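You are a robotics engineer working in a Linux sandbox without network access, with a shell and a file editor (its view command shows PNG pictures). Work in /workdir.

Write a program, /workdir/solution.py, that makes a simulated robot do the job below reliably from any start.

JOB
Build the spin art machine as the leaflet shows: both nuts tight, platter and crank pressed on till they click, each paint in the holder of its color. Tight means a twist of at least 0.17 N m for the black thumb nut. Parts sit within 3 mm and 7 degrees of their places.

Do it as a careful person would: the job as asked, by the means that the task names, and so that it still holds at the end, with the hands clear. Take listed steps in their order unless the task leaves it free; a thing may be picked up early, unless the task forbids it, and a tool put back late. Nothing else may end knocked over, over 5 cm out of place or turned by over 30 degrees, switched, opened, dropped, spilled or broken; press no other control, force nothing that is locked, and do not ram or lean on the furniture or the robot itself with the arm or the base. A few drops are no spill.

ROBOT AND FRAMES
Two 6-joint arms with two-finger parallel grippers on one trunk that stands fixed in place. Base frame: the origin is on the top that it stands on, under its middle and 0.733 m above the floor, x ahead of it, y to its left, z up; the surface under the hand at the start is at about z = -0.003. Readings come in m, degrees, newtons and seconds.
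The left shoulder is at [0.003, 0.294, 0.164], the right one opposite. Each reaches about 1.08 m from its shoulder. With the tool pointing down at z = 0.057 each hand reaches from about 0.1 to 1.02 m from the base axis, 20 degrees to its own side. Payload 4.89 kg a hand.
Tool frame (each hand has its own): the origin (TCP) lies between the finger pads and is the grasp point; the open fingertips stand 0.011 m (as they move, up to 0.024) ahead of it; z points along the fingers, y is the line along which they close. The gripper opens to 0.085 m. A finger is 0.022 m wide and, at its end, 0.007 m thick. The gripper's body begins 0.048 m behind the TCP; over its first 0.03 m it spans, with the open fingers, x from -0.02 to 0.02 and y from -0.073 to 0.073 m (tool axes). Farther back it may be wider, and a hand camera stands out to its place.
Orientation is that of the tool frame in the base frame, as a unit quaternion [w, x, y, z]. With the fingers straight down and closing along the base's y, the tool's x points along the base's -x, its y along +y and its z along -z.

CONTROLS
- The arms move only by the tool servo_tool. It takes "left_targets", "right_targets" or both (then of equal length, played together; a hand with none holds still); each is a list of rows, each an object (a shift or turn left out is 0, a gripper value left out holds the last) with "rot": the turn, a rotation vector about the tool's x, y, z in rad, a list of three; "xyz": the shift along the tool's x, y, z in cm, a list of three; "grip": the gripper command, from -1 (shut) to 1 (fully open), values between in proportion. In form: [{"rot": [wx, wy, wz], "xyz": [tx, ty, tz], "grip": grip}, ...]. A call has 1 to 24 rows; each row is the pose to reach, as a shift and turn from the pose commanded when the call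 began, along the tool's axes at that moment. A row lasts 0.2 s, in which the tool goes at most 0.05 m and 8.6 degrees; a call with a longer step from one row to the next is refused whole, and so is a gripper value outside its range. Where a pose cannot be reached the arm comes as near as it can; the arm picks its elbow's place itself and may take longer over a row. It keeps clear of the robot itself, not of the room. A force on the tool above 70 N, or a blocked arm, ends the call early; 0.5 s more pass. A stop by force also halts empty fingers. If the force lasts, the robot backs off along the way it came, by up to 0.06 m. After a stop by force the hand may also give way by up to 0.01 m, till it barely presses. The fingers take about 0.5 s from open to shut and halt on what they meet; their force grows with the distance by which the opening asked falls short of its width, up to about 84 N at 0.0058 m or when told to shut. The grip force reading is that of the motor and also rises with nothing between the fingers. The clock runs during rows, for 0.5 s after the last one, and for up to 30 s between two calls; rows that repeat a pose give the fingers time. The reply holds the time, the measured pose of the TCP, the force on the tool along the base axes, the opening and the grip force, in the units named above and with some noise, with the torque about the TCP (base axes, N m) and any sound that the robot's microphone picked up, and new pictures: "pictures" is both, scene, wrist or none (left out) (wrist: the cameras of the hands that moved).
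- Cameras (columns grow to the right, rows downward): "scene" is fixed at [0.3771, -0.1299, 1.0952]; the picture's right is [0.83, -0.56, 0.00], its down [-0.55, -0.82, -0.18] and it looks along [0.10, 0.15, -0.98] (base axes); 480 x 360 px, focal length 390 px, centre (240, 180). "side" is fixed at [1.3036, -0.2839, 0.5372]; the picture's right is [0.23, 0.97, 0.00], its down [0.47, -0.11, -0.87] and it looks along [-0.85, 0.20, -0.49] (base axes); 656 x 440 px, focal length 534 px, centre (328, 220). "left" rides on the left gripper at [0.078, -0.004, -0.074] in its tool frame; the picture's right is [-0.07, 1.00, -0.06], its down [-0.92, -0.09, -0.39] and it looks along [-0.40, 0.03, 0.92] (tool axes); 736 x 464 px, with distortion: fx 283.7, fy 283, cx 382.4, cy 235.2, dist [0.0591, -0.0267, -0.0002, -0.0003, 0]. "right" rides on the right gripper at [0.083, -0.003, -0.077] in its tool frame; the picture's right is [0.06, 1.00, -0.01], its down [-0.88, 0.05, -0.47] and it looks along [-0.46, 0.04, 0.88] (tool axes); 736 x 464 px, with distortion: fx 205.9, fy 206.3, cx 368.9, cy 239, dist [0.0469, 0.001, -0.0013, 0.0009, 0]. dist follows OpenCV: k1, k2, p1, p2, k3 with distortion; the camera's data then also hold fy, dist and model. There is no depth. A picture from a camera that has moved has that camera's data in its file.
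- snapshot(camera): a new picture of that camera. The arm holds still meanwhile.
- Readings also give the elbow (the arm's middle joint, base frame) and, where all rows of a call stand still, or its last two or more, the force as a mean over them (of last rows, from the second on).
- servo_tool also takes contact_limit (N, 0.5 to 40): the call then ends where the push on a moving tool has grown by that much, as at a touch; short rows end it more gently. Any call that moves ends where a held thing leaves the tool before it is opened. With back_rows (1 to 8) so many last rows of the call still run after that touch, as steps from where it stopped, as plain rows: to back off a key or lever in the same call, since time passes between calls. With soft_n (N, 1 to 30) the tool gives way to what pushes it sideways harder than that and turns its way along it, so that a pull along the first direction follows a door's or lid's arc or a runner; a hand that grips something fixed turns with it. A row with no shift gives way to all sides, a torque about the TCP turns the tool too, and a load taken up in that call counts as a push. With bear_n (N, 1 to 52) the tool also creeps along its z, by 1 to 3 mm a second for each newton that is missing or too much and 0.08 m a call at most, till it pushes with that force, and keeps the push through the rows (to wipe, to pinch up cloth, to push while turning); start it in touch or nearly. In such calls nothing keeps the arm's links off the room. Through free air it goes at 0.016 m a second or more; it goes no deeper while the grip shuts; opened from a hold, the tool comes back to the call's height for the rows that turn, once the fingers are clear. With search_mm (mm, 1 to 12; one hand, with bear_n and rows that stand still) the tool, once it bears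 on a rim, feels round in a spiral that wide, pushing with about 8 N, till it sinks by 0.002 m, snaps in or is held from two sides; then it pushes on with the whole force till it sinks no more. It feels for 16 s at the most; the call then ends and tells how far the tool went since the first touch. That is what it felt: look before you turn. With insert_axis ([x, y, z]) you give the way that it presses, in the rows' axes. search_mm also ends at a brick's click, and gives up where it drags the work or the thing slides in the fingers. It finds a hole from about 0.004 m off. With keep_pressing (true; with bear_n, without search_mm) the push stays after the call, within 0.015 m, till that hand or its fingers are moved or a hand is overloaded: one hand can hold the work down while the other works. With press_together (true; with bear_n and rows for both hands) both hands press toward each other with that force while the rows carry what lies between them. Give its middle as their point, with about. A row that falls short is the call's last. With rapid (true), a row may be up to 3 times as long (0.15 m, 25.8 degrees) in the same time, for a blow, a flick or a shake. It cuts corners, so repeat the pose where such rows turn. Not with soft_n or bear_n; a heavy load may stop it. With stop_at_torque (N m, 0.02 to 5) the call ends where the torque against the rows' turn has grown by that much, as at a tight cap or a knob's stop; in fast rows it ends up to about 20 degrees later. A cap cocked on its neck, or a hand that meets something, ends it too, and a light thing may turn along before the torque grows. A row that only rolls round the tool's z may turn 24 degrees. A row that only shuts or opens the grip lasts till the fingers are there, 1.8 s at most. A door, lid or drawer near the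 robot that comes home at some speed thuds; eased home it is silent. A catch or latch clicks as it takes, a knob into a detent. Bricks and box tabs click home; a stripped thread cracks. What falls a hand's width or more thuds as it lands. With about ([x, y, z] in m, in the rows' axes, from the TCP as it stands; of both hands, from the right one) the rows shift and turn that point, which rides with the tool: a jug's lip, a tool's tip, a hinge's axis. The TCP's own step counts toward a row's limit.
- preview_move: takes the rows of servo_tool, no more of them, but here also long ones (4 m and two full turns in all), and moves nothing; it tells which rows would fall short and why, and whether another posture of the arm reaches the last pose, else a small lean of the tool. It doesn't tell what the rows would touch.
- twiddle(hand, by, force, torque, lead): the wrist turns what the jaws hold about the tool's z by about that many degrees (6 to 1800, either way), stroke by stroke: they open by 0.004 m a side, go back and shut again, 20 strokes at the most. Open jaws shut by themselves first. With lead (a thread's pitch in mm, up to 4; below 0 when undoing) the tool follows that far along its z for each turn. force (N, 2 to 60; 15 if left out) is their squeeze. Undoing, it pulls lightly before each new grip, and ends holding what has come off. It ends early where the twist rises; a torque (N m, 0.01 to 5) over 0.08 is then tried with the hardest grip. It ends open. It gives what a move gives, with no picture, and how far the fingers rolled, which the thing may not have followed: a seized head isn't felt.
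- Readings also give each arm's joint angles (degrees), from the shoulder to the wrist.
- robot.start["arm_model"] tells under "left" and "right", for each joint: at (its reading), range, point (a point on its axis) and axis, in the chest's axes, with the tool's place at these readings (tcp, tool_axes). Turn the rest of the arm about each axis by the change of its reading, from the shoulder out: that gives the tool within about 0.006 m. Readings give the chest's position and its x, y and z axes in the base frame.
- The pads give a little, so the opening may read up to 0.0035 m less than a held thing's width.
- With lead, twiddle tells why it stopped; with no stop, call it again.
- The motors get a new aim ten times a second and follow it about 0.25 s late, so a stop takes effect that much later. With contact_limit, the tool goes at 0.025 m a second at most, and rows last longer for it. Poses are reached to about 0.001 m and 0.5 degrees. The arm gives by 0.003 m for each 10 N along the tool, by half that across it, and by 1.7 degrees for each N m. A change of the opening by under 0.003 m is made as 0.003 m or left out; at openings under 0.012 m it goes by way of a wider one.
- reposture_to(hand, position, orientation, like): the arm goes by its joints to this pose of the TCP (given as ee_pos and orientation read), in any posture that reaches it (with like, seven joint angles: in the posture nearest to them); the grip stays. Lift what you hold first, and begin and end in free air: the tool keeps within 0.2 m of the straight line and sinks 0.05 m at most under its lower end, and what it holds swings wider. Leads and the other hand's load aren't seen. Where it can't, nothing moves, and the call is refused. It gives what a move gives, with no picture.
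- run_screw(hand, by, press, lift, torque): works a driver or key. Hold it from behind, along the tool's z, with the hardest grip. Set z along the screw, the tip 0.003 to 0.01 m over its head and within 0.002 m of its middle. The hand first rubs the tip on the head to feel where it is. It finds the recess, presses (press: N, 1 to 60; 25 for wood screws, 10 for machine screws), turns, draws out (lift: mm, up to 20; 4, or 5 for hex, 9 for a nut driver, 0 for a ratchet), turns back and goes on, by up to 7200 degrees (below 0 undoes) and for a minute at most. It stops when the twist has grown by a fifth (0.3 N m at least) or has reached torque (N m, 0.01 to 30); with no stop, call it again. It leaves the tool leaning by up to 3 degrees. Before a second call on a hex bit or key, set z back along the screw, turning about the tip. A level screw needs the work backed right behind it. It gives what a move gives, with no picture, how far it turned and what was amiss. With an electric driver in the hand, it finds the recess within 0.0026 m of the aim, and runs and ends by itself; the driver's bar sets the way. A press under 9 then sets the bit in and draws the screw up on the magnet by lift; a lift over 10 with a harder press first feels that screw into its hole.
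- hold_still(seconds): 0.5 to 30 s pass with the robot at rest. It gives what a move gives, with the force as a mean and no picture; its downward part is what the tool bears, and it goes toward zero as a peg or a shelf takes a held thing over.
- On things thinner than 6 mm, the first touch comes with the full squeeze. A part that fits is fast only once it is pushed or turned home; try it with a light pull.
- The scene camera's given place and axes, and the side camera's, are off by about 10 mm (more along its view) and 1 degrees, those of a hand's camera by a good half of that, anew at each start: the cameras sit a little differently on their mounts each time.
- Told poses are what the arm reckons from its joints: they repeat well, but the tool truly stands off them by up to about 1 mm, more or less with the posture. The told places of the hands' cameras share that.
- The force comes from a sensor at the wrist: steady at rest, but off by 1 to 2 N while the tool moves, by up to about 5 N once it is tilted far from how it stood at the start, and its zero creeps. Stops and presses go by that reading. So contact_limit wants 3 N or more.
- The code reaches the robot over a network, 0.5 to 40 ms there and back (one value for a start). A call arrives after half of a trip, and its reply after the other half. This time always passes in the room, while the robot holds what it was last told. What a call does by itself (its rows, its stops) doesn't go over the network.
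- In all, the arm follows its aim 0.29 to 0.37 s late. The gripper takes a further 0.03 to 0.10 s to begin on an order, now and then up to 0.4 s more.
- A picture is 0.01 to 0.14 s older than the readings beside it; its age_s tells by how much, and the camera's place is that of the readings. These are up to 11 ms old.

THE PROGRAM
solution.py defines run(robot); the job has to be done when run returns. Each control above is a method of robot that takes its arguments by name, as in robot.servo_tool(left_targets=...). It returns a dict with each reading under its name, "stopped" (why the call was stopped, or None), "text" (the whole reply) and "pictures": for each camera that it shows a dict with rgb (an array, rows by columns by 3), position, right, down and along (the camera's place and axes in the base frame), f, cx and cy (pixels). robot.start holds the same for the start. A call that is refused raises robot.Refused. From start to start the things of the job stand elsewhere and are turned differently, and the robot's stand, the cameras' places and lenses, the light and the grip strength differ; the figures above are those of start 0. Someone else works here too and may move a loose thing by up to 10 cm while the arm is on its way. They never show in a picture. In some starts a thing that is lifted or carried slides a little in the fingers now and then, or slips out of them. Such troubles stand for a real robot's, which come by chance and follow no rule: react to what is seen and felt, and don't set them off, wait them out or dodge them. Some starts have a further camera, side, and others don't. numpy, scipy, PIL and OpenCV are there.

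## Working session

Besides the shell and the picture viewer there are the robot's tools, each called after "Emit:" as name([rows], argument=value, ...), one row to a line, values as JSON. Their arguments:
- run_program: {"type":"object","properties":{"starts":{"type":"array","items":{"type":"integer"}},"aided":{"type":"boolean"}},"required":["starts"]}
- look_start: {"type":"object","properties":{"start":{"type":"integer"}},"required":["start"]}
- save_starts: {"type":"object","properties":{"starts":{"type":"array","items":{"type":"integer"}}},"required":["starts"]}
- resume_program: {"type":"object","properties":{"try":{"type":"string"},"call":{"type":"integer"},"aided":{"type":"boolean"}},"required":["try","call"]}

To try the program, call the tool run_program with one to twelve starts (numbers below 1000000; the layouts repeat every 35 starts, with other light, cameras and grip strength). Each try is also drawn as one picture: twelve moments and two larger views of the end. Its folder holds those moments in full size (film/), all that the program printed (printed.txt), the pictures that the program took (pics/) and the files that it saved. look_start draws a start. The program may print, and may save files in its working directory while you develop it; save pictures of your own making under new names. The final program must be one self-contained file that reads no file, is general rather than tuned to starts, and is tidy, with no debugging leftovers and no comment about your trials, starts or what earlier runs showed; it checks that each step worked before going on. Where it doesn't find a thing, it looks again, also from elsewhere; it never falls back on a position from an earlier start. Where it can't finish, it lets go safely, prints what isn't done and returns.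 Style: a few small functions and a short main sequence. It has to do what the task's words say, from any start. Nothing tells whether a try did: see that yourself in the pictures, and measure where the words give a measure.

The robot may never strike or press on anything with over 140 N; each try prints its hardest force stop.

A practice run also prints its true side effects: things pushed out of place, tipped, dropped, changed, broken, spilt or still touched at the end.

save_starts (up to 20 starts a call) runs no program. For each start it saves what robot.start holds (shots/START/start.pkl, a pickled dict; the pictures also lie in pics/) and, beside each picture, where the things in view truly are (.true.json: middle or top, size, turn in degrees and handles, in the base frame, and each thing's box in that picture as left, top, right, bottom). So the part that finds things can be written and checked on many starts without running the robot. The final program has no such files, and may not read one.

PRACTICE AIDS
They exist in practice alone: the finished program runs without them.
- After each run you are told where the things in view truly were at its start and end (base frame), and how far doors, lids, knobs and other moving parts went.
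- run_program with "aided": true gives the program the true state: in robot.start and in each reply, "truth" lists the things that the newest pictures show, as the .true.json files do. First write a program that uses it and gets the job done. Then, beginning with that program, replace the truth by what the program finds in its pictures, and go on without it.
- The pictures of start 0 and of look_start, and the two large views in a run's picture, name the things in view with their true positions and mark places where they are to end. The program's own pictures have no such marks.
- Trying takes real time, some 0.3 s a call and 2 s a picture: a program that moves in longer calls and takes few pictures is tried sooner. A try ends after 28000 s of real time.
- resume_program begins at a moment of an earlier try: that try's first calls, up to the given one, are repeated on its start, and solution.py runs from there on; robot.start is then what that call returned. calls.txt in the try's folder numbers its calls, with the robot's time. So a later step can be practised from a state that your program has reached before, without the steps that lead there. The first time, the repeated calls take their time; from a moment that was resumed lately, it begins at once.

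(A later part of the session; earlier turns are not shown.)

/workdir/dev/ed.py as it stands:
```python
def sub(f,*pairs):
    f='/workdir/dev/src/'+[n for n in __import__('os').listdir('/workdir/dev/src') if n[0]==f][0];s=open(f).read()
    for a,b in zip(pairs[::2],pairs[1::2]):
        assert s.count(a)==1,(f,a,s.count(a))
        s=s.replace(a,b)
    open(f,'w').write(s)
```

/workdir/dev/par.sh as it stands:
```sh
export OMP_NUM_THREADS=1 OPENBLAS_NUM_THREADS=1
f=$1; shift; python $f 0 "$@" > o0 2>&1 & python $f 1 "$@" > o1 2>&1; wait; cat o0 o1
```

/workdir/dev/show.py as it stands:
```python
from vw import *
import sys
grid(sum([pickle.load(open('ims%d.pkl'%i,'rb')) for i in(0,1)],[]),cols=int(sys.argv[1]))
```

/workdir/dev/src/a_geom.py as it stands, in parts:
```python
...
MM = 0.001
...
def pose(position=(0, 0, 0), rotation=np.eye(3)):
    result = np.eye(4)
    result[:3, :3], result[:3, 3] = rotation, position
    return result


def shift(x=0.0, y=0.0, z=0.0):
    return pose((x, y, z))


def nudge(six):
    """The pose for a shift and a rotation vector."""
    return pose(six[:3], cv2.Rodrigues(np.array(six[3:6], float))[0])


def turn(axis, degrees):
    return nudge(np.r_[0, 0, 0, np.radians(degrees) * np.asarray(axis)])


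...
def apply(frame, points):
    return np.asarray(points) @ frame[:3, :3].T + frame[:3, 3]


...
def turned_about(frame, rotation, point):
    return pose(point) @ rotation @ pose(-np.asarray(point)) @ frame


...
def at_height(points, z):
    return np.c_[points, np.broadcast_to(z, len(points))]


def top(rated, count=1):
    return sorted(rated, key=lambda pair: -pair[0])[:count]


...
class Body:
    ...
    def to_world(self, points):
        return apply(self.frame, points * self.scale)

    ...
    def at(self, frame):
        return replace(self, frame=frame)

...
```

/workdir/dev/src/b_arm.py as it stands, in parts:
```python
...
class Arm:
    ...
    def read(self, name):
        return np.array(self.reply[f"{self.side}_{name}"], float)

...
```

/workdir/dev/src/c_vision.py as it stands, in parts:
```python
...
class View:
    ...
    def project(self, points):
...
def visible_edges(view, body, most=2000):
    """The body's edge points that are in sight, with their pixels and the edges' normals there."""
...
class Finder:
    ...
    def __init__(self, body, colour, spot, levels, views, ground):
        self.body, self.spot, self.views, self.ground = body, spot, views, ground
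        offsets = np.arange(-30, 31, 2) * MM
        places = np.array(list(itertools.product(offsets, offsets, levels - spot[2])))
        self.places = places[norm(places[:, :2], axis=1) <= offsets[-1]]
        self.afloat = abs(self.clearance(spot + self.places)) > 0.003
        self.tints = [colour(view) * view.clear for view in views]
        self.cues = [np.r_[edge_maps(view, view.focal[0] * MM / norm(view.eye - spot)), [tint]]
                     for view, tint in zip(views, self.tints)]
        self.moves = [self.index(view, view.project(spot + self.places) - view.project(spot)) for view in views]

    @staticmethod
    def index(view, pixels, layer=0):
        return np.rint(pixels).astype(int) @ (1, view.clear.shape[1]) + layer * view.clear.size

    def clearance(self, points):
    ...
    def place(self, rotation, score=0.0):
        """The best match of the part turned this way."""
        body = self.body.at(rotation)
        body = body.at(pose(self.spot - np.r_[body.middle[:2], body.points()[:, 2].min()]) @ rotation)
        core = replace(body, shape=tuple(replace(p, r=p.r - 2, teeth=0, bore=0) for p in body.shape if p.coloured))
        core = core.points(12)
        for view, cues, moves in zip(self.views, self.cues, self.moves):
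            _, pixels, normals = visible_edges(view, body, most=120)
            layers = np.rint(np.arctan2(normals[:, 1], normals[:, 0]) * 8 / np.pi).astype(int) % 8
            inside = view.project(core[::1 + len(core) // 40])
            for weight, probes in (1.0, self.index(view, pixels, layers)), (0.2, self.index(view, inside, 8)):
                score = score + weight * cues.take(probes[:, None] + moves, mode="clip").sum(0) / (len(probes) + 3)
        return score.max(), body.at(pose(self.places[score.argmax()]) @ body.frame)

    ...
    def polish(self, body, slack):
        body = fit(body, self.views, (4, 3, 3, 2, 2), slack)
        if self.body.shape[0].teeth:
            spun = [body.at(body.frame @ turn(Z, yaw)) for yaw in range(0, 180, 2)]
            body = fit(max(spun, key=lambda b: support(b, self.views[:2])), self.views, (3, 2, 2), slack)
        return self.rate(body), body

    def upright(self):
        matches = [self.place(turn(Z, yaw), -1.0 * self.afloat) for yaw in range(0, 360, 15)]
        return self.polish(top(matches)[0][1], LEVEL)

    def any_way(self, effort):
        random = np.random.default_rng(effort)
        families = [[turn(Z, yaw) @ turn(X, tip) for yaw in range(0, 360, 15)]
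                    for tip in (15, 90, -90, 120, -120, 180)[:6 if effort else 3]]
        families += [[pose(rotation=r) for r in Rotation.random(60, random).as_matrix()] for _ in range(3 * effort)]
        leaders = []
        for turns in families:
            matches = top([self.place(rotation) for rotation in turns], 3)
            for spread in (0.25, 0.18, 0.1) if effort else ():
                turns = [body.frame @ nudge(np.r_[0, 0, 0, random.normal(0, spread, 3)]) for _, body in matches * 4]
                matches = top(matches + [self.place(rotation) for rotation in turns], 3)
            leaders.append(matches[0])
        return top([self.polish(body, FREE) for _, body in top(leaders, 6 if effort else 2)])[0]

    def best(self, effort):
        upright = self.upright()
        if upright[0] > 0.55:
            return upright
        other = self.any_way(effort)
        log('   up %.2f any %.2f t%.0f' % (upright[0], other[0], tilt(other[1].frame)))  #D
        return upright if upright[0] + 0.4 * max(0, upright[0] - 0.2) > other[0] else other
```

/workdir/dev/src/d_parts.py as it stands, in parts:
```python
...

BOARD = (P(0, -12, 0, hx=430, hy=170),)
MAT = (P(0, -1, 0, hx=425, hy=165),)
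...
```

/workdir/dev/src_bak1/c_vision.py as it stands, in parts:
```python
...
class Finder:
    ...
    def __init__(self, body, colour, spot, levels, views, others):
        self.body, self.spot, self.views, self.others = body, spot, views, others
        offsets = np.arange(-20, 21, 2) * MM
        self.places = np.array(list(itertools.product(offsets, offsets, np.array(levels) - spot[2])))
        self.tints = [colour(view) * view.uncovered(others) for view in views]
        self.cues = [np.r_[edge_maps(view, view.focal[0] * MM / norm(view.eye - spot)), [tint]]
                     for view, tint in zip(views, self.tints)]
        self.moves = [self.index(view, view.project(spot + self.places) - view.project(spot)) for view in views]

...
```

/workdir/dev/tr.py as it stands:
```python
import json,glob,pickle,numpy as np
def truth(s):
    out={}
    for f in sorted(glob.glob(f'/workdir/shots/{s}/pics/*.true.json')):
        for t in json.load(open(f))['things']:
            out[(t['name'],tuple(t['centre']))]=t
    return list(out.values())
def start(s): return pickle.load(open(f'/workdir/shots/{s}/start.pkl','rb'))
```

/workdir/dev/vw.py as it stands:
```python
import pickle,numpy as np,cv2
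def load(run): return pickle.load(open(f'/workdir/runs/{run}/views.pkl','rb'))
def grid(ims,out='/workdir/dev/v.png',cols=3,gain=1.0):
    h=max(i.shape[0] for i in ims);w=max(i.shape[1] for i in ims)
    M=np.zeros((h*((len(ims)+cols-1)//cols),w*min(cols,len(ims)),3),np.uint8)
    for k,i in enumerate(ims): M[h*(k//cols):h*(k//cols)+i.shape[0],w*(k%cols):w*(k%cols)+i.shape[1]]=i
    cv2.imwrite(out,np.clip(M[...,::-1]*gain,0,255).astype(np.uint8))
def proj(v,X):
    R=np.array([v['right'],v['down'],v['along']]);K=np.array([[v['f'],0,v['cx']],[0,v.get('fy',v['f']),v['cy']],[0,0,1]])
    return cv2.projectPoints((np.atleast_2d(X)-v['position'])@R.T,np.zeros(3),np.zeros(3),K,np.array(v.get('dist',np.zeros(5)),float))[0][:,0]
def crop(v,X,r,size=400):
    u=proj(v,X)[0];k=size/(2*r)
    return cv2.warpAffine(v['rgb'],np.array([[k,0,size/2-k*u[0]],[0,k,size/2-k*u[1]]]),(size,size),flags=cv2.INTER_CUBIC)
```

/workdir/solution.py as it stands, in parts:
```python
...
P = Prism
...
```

View /workdir/dev/v.png

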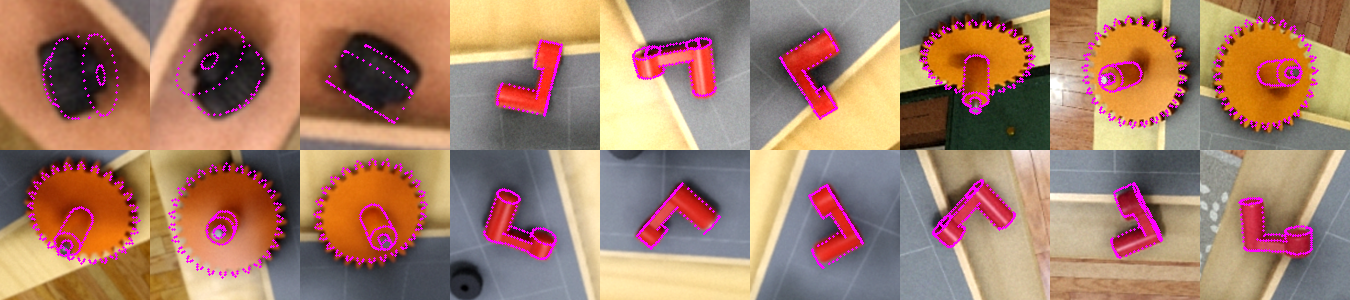

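```bash
cd /workdir/dev; python - <<'E'
from ed import sub
sub('d',"BOARD = (P(0, -12, 0,","BOARD = (P(0, -100, 0,")
sub('c',"np.arange(-30, 31, 2)","np.arange(-20, 21, 2)",
'''        self.moves = [self.index(view, view.project(spot + self.places) - view.project(spot)) for view in views]

    @staticmethod
    def index(view, pixels, layer=0):
        return np.rint(pixels).astype(int) @ (1, view.clear.shape[1]) + layer * view.clear.size
''','''
    def probe(self, view, cues, points, layers):
        """The mean of the cues at these points, for each of the places."""
        pixels = view.project(points[:, None] + MM * np.eye(4, 3)).transpose(2, 0, 1)
        pixels[..., :3] = (pixels[..., :3] - pixels[..., 3:]) / MM
        columns, rows = (np.float32(pixels) @ np.float32(at_height(self.places, 1).T) + 0.5).astype(np.int32)
        rows += np.int32(np.reshape(layers, (-1, 1)) * cues.shape[1])
        return cues.take(rows * cues.shape[2] + columns, mode="clip").sum(0) / (len(points) + 3)
''',
'''        for view, cues, moves in zip(self.views, self.cues, self.moves):
            _, pixels, normals = visible_edges(view, body, most=120)''','''        for view, cues in zip(self.views, self.cues):
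            points, _, normals = visible_edges(view, body, most=120)''',
'''            inside = view.project(core[::1 + len(core) // 40])
            for weight, probes in (1.0, self.index(view, pixels, layers)), (0.2, self.index(view, inside, 8)):
                score = score + weight * cues.take(probes[:, None] + moves, mode="clip").sum(0) / (len(probes) + 3)
''','''            score = score + self.probe(view, cues, body.to_world(points), layers)
            score = score + 0.2 * self.probe(view, cues, core[::1 + len(core) // 25], 8)
''',
'''    def any_way(self, effort):
        random = np.random.default_rng(effort)
        families = [[turn(Z, yaw) @ turn(X, tip) for yaw in range(0, 360, 15)]
                    for tip in (15, 90, -90, 120, -120, 180)[:6 if effort else 3]]
''','''    def any_way(self, upright, effort):
        random = np.random.default_rng(effort)
        families = [[turn(apply(turn(Z, yaw), X), 5) @ upright.frame for yaw in range(0, 360, 30)]]
        families += [[turn(Z, yaw) @ turn(X, tip) for yaw in range(0, 360, 15)]
                     for tip in (15, 90, -90, 120, -120, 180)[:6 if effort else 3]]
''',
'''        return top([self.polish(body, FREE) for _, body in top(leaders, 6 if effort else 2)])[0]
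''','''        best = top([self.polish(body, FREE) for _, body in top(leaders, 5 if effort else 2)])[0]
        for jolt in random.normal(0, [0.001] * 3 + [0.12] * 3, (5 * effort, 6)):
            jolted = best[1].at(turned_about(best[1].frame, nudge(jolt), best[1].middle))
            best = top([best, self.polish(jolted, FREE)])[0]
        return best
''',"self.any_way(effort)","self.any_way(upright[1], effort)")
E
time bash par.sh t9.py nut,crank,orange,paint "[19,32,13,28,34,8,3,23]"; python show.py 9
```

```text
19 orange 0.70 | red pa 0.53 (up 0.53 any 0.52 t0 /0 4s) | yellow 0.59 | blue p 0.59 | first  0.63 | first  0.53 (up 0.26 any 0.53 t90 /90 3s) | crank 0.60 (up 0.25 any 0.60 t93 /90 3s)
13 orange 0.62 | red pa 0.60 | yellow 0.62 (up 0.11 any 0.62 t89 /90 3s) | blue p 0.66 | first  0.51 (up 0.51 any 0.53 t4 /0 3s) | first  0.65 | crank 0.50 (up 0.15 any 0.50 t91 /90 3s)
34 orange 0.71 (up 0.45 any 0.71 t5 /5 7s) | red pa 0.62 | yellow 0.68 | blue p 0.63 | first  0.66 | first  0.67 (up 0.35 any 0.67 t35 /31 3s) | crank 0.73 (up 0.30 any 0.73 t91 /90 3s)
3 orange 0.74 | red pa 0.62 | yellow 0.70 | blue p 0.65 | first  0.64 | first  0.52 (up 0.52 any 0.54 t2 /0 3s) | crank 0.69 (up 0.28 any 0.69 t90 /90 3s)
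32 orange 0.54 (up 0.30 any 0.54 t6 /5 7s) | red pa 0.62 (up 0.12 any 0.62 t89 /90 3s) | yellow 0.63 | blue p 0.62 | first  0.60 | first  0.72 (up 0.35 any 0.72 t90 /90 3s) | crank 0.53 BAD d6 t82/90 (up 0.25 any 0.53 t82 /90 3s)
28 orange 0.67 | red pa 0.64 | yellow 0.67 | blue p 0.59 (up 0.17 any 0.59 t88 /90 3s) | first  0.63 | first  0.54 (up 0.54 any 0.55 t1 /0 3s) | crank 0.61 (up 0.16 any 0.61 t91 /90 3s)
8 orange 0.64 (up 0.46 any 0.64 t4 /4 7s) | red pa 0.63 | yellow 0.65 | blue p 0.63 | first  0.65 | first  0.58 | crank 0.65 (up 0.33 any 0.65 t89 /90 3s)
23 orange 0.63 (up 0.46 any 0.63 t4 /4 7s) | red pa 0.49 (up 0.49 any 0.50 t0 /0 4s) | yellow 0.47 (up 0.47 any 0.48 t1 /0 4s) | blue p 0.50 (up 0.50 any 0.52 t0 /0 4s) | first  0.64 | first  0.59 | crank 0.62 (up 0.09 any 0.62 t91 /90 4s)
real	1m4.277s
user	1m47.612s
sys	0m1.885s
```

```bash
cd /workdir/dev; cat leaf.py | head -30; cat collect.py | head -60; grep -n "twiddle" -r ../runs/00[3-8]*/calls.txt | head -5; grep -h -i "stroke\|rolled" ../runs/00[3-8]*/printed.txt | head -12
```

```text
from vw import *
import tr
exec(open('src/a_geom.py').read())
ims=[]
for s in range(35):
    st=tr.start(s);T={t['name']:t for t in tr.truth(s)}
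    b=T['grey work board'];B=pose(b['centre'])@turn(Z,b['yaw'])
    g=np.array([[x,y,0.006] for x in np.linspace(-.4,.4,30) for y in np.linspace(-.14,.14,10) if abs(x)>0.18])
    o=[]
    for c in('scene','left','right'):
        p=st['pictures'][c];u=proj(p,apply(B,g)).round().astype(int);ok=(u[:,0]>=0)&(u[:,0]<p['rgb'].shape[1])&(u[:,1]>=0)&(u[:,1]<(360 if c=='scene' else 280))
        o.append(np.median(p['rgb'][u[ok,1],u[ok,0]],0).astype(int) if ok.any() else None)
    print(s,*o,end=' | ' if s%2==0 else '\n')
    if 'spin art leaflet' not in T: continue
    l=T['spin art leaflet'];F=pose([*l['centre'][:2],l['foot_top_z'][0]])@turn(Z,l['yaw'])@shift(y=-0.094)@turn(X,62)
    x,y=np.meshgrid(np.linspace(-.24,.24,300),np.linspace(.33,-.03,225))
    P=apply(F,np.stack([x,y,0*x],-1).reshape(-1,3))
    best=max(('scene','side'),key=lambda c:cv2.contourArea(np.clip(proj(st['pictures'][c],P[[0,299,-1,-300]]),0,st['pictures'][c]['rgb'].shape[1::-1]).astype('f4')))
    p=st['pictures'][best];ims.append(cv2.remap(p['rgb'],proj(p,P).reshape(225,300,2).astype('f4'),None,cv2.INTER_CUBIC))
grid(ims,cols=6,gain=1.4)
import pickle,time
REC=[]
def View(picture,arm,tool,gap):
    d=dict(picture);d.update(side=arm.side,tool=tool,gap=gap,tag=TAG[0]);REC.append(d);return d
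TAG=['']
SHAPES={'purple':PURPLE,'green':GREEN,'orange':ORANGE,'bridge':BRIDGE,'guard':GUARD,'platter':PLATTER,'dropper':DROPPER,'nut':NUT,'crank':CRANK}
def run(robot):
    t0=time.time()
    arms=[Arm(robot,s) for s in('left','right')]
    T={}
    def note(q):
        for t in q.get('truth') or []:
            T[t['name'],round(t['centre'][1],1) if 'nut' in t['name'] else 0]=t
    note(robot.start)
    if 'side' in robot.start['pictures']: note(robot.snapshot(camera='side'))
    try:
        TAG[0]='high'
        for a in sorted(arms,key=lambda a:-a.sign*a.tool[1,3]):
            a.move(shift(z=0.42-a.tool[2,3])@a.tool);a.move(a.rolled(np.array([0.36,-a.sign*0.18,0.42]),-Z,0))
        for a in arms:
            for r in(-135,-45,45,135): a.spin(r);a.look()
        q=robot.snapshot(camera='scene');note(q);REC.append(dict(q['pictures']['scene'],side='scene',tag='scene'))
        for a in arms: note(robot.snapshot(camera=a.side))
        g=lambda n:[t for t in T.values() if n in t['name']][0]
        fr=lambda t,k:pose([*t['centre'][:2],t['foot_top_z'][k]])@turn(Z,t['yaw'])
        sc=g('base')['size'][0]/316
        base=Body('base',BASE,fr(g('base'),0)@shift(0,20*sc,15*sc),sc)
        board=Body('board',BOARD,fr(g('board'),1),margin=MM)
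        obs=[base,board,Body('table',TABLE,fr(g('board'),0),margin=MM),Body('leaflet',LEAFLET,fr(g('leaflet'),0)@LEAFLET_LEAN,margin=0.015),Body('prop',LEAFLET_PROP,fr(g('leaflet'),0),margin=0.01),Body('trunk',TRUNK,margin=0.02)]
        for a in arms:
            opts=[(-o/5,a.rolled(a.hub+turn(Z,-a.sign*o)[:3,:3]@[0.27,a.sign*SIDE_OFFSET,0.27],-Z,0)) for o in range(-20,31,5)]
            c,a.rest=cheapest(opts,lambda p:a.crowding(p,obs))
        def inspect(pt,dist,use,rolls=(-110,0,110),lean0=np.zeros(3)):
            opts=[]
            for a in use:
                for lean,az in [(0,0)]+list(itertools.product((15,28,40),range(0,360,30))):
                    z=-(turn(Z,az)@turn(Y,lean))[:3,2]
                    opts.append((10*norm(pt[:2]-a.hub[:2])+10*norm(z+Z-lean0),(a,pt-dist*z,z)))
            oth=lambda a:obs+[hand_model(b.rest,WIDE) for b in arms if b is not a]
            t=time.process_time()
            c,(a,p,z)=cheapest(opts,lambda o:max(o[0].crowding(o[0].rolled(o[1],o[2],r),oth(o[0])) for r in rolls))
            for b in arms:
                if b is not a and norm(b.tool[:3,3]-b.rest[:3,3])>0.02: b.travel(b.rest,obs+[hand_model(a.tool,WIDE)])
            rolls=sorted(rolls,reverse=bool(a.roll(a.tool)>0))
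            try:
                a.travel(a.rolled(p,z,np.clip(a.roll(a.tool),min(rolls),max(rolls))),oth(a))
                for r in rolls: a.spin(r);a.look()
            except Trouble as e: print('TROUBLE',e,a.reply['text'][:200])
            if c>18: print(TAG[0][:14],a.side,'cost %.1f lean %.0f cpu %.1f t %.0f err %.1f roll %.1f J7 %.1f'%(c,np.degrees(np.arccos(-z[2])),time.process_time()-t,a.reply['time_s'],norm(a.tool[:3,3]-p)/MM,a.roll(a.tool),a.read('joint angles')[6]))
        for a in arms:
            TAG[0]='cal'
            for x in(-80,80): inspect(base.point(x,-20),0.17,[a])
            out=unit(np.r_[base.position[:2]-a.hub[:2],0])
            for az in(-75,75): inspect(base.point(0,-20),0.16,[a],(-55,55),0.5*turn(Z,az)[:3,:3]@out)
            TAG[0]='survey'
            inspect(min((board.point(x) for x in(-300,300)),key=lambda p:a.sign*p[1]),0.3,[a],(-135,-45,45,135))
        for t in sorted(T.values(),key=lambda t:t['centre'][1]):
            if any(k in t['name'] for k in SHAPES):
                TAG[0]=t['name']+' %.3f %.3f'%tuple(t['centre'][:2]);inspect(np.array([*t['centre'][:2],board.position[2]])+np.r_[np.random.randn(2)*0.005,0],0.24 if 'bridge' in t['name'] else 0.13,arms)
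    finally:
../runs/007_start4/calls.txt:123:123 235.6 s twiddle
../runs/007_start4/calls.txt:125:125 296.2 s twiddle
../runs/007_start4/calls.txt:127:127 349.9 s twiddle
   TEXT ['fingers rolled: 1040.0', 'strokes: 7']
twiddle t 235.6 pos [0.5059, -0.1308, 0.0988] F [0.4, 0.1, 0.1] M [-0.02, 0.05, 0.0] gap 0.0357 gf 0.1 None {'fingers rolled': 1040.0, 'strokes': 7}
   TEXT ['fingers rolled: 900.0', 'strokes: 6']
twiddle t 296.2 pos [0.5055, -0.1313, 0.0964] F [0.7, -0.3, -0.4] M [0.05, 0.08, -0.01] gap 0.0357 gf 0.0 None {'fingers rolled': 900.0, 'strokes': 6}
   TEXT ['fingers rolled: 546.0', 'strokes: 6', 'stopped: the twist at the wrist rose to the torque asked for']
twiddle t 349.9 pos [0.5054, -0.1311, 0.0942] F [0.2, 0.0, -0.2] M [0.0, 0.01, 0.0] gap 0.0357 gf 0.0 the twist at the wrist rose to the torque asked for {'fingers rolled': 546.0, 'strokes': 6}
```

```bash
cd /workdir/dev; cat > t10.py <<'E'
exec(open('off.py').read())
ims=[]
for s in (0,9):
    st=tr.start(s);T={t['name']:t for t in tr.truth(s)}
    l=T['spin art leaflet'];F=pose([*l['centre'][:2],l['foot_top_z'][0]])@turn(Z,l['yaw'])@shift(y=-0.094)@turn(X,62)
    x,y=np.meshgrid(np.linspace(-.22,.22,800),np.linspace(.31,-.01,580))
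    from vw import proj
    Pp=apply(F,np.stack([x,y,0*x],-1).reshape(-1,3))
    p=st['pictures']['side'];ims.append(cv2.remap(p['rgb'],proj(p,Pp).reshape(580,800,2).astype('f4'),None,cv2.INTER_CUBIC))
grid(ims,cols=2,gain=1.4)
E
python t10.py
```

```text
(no output)
```

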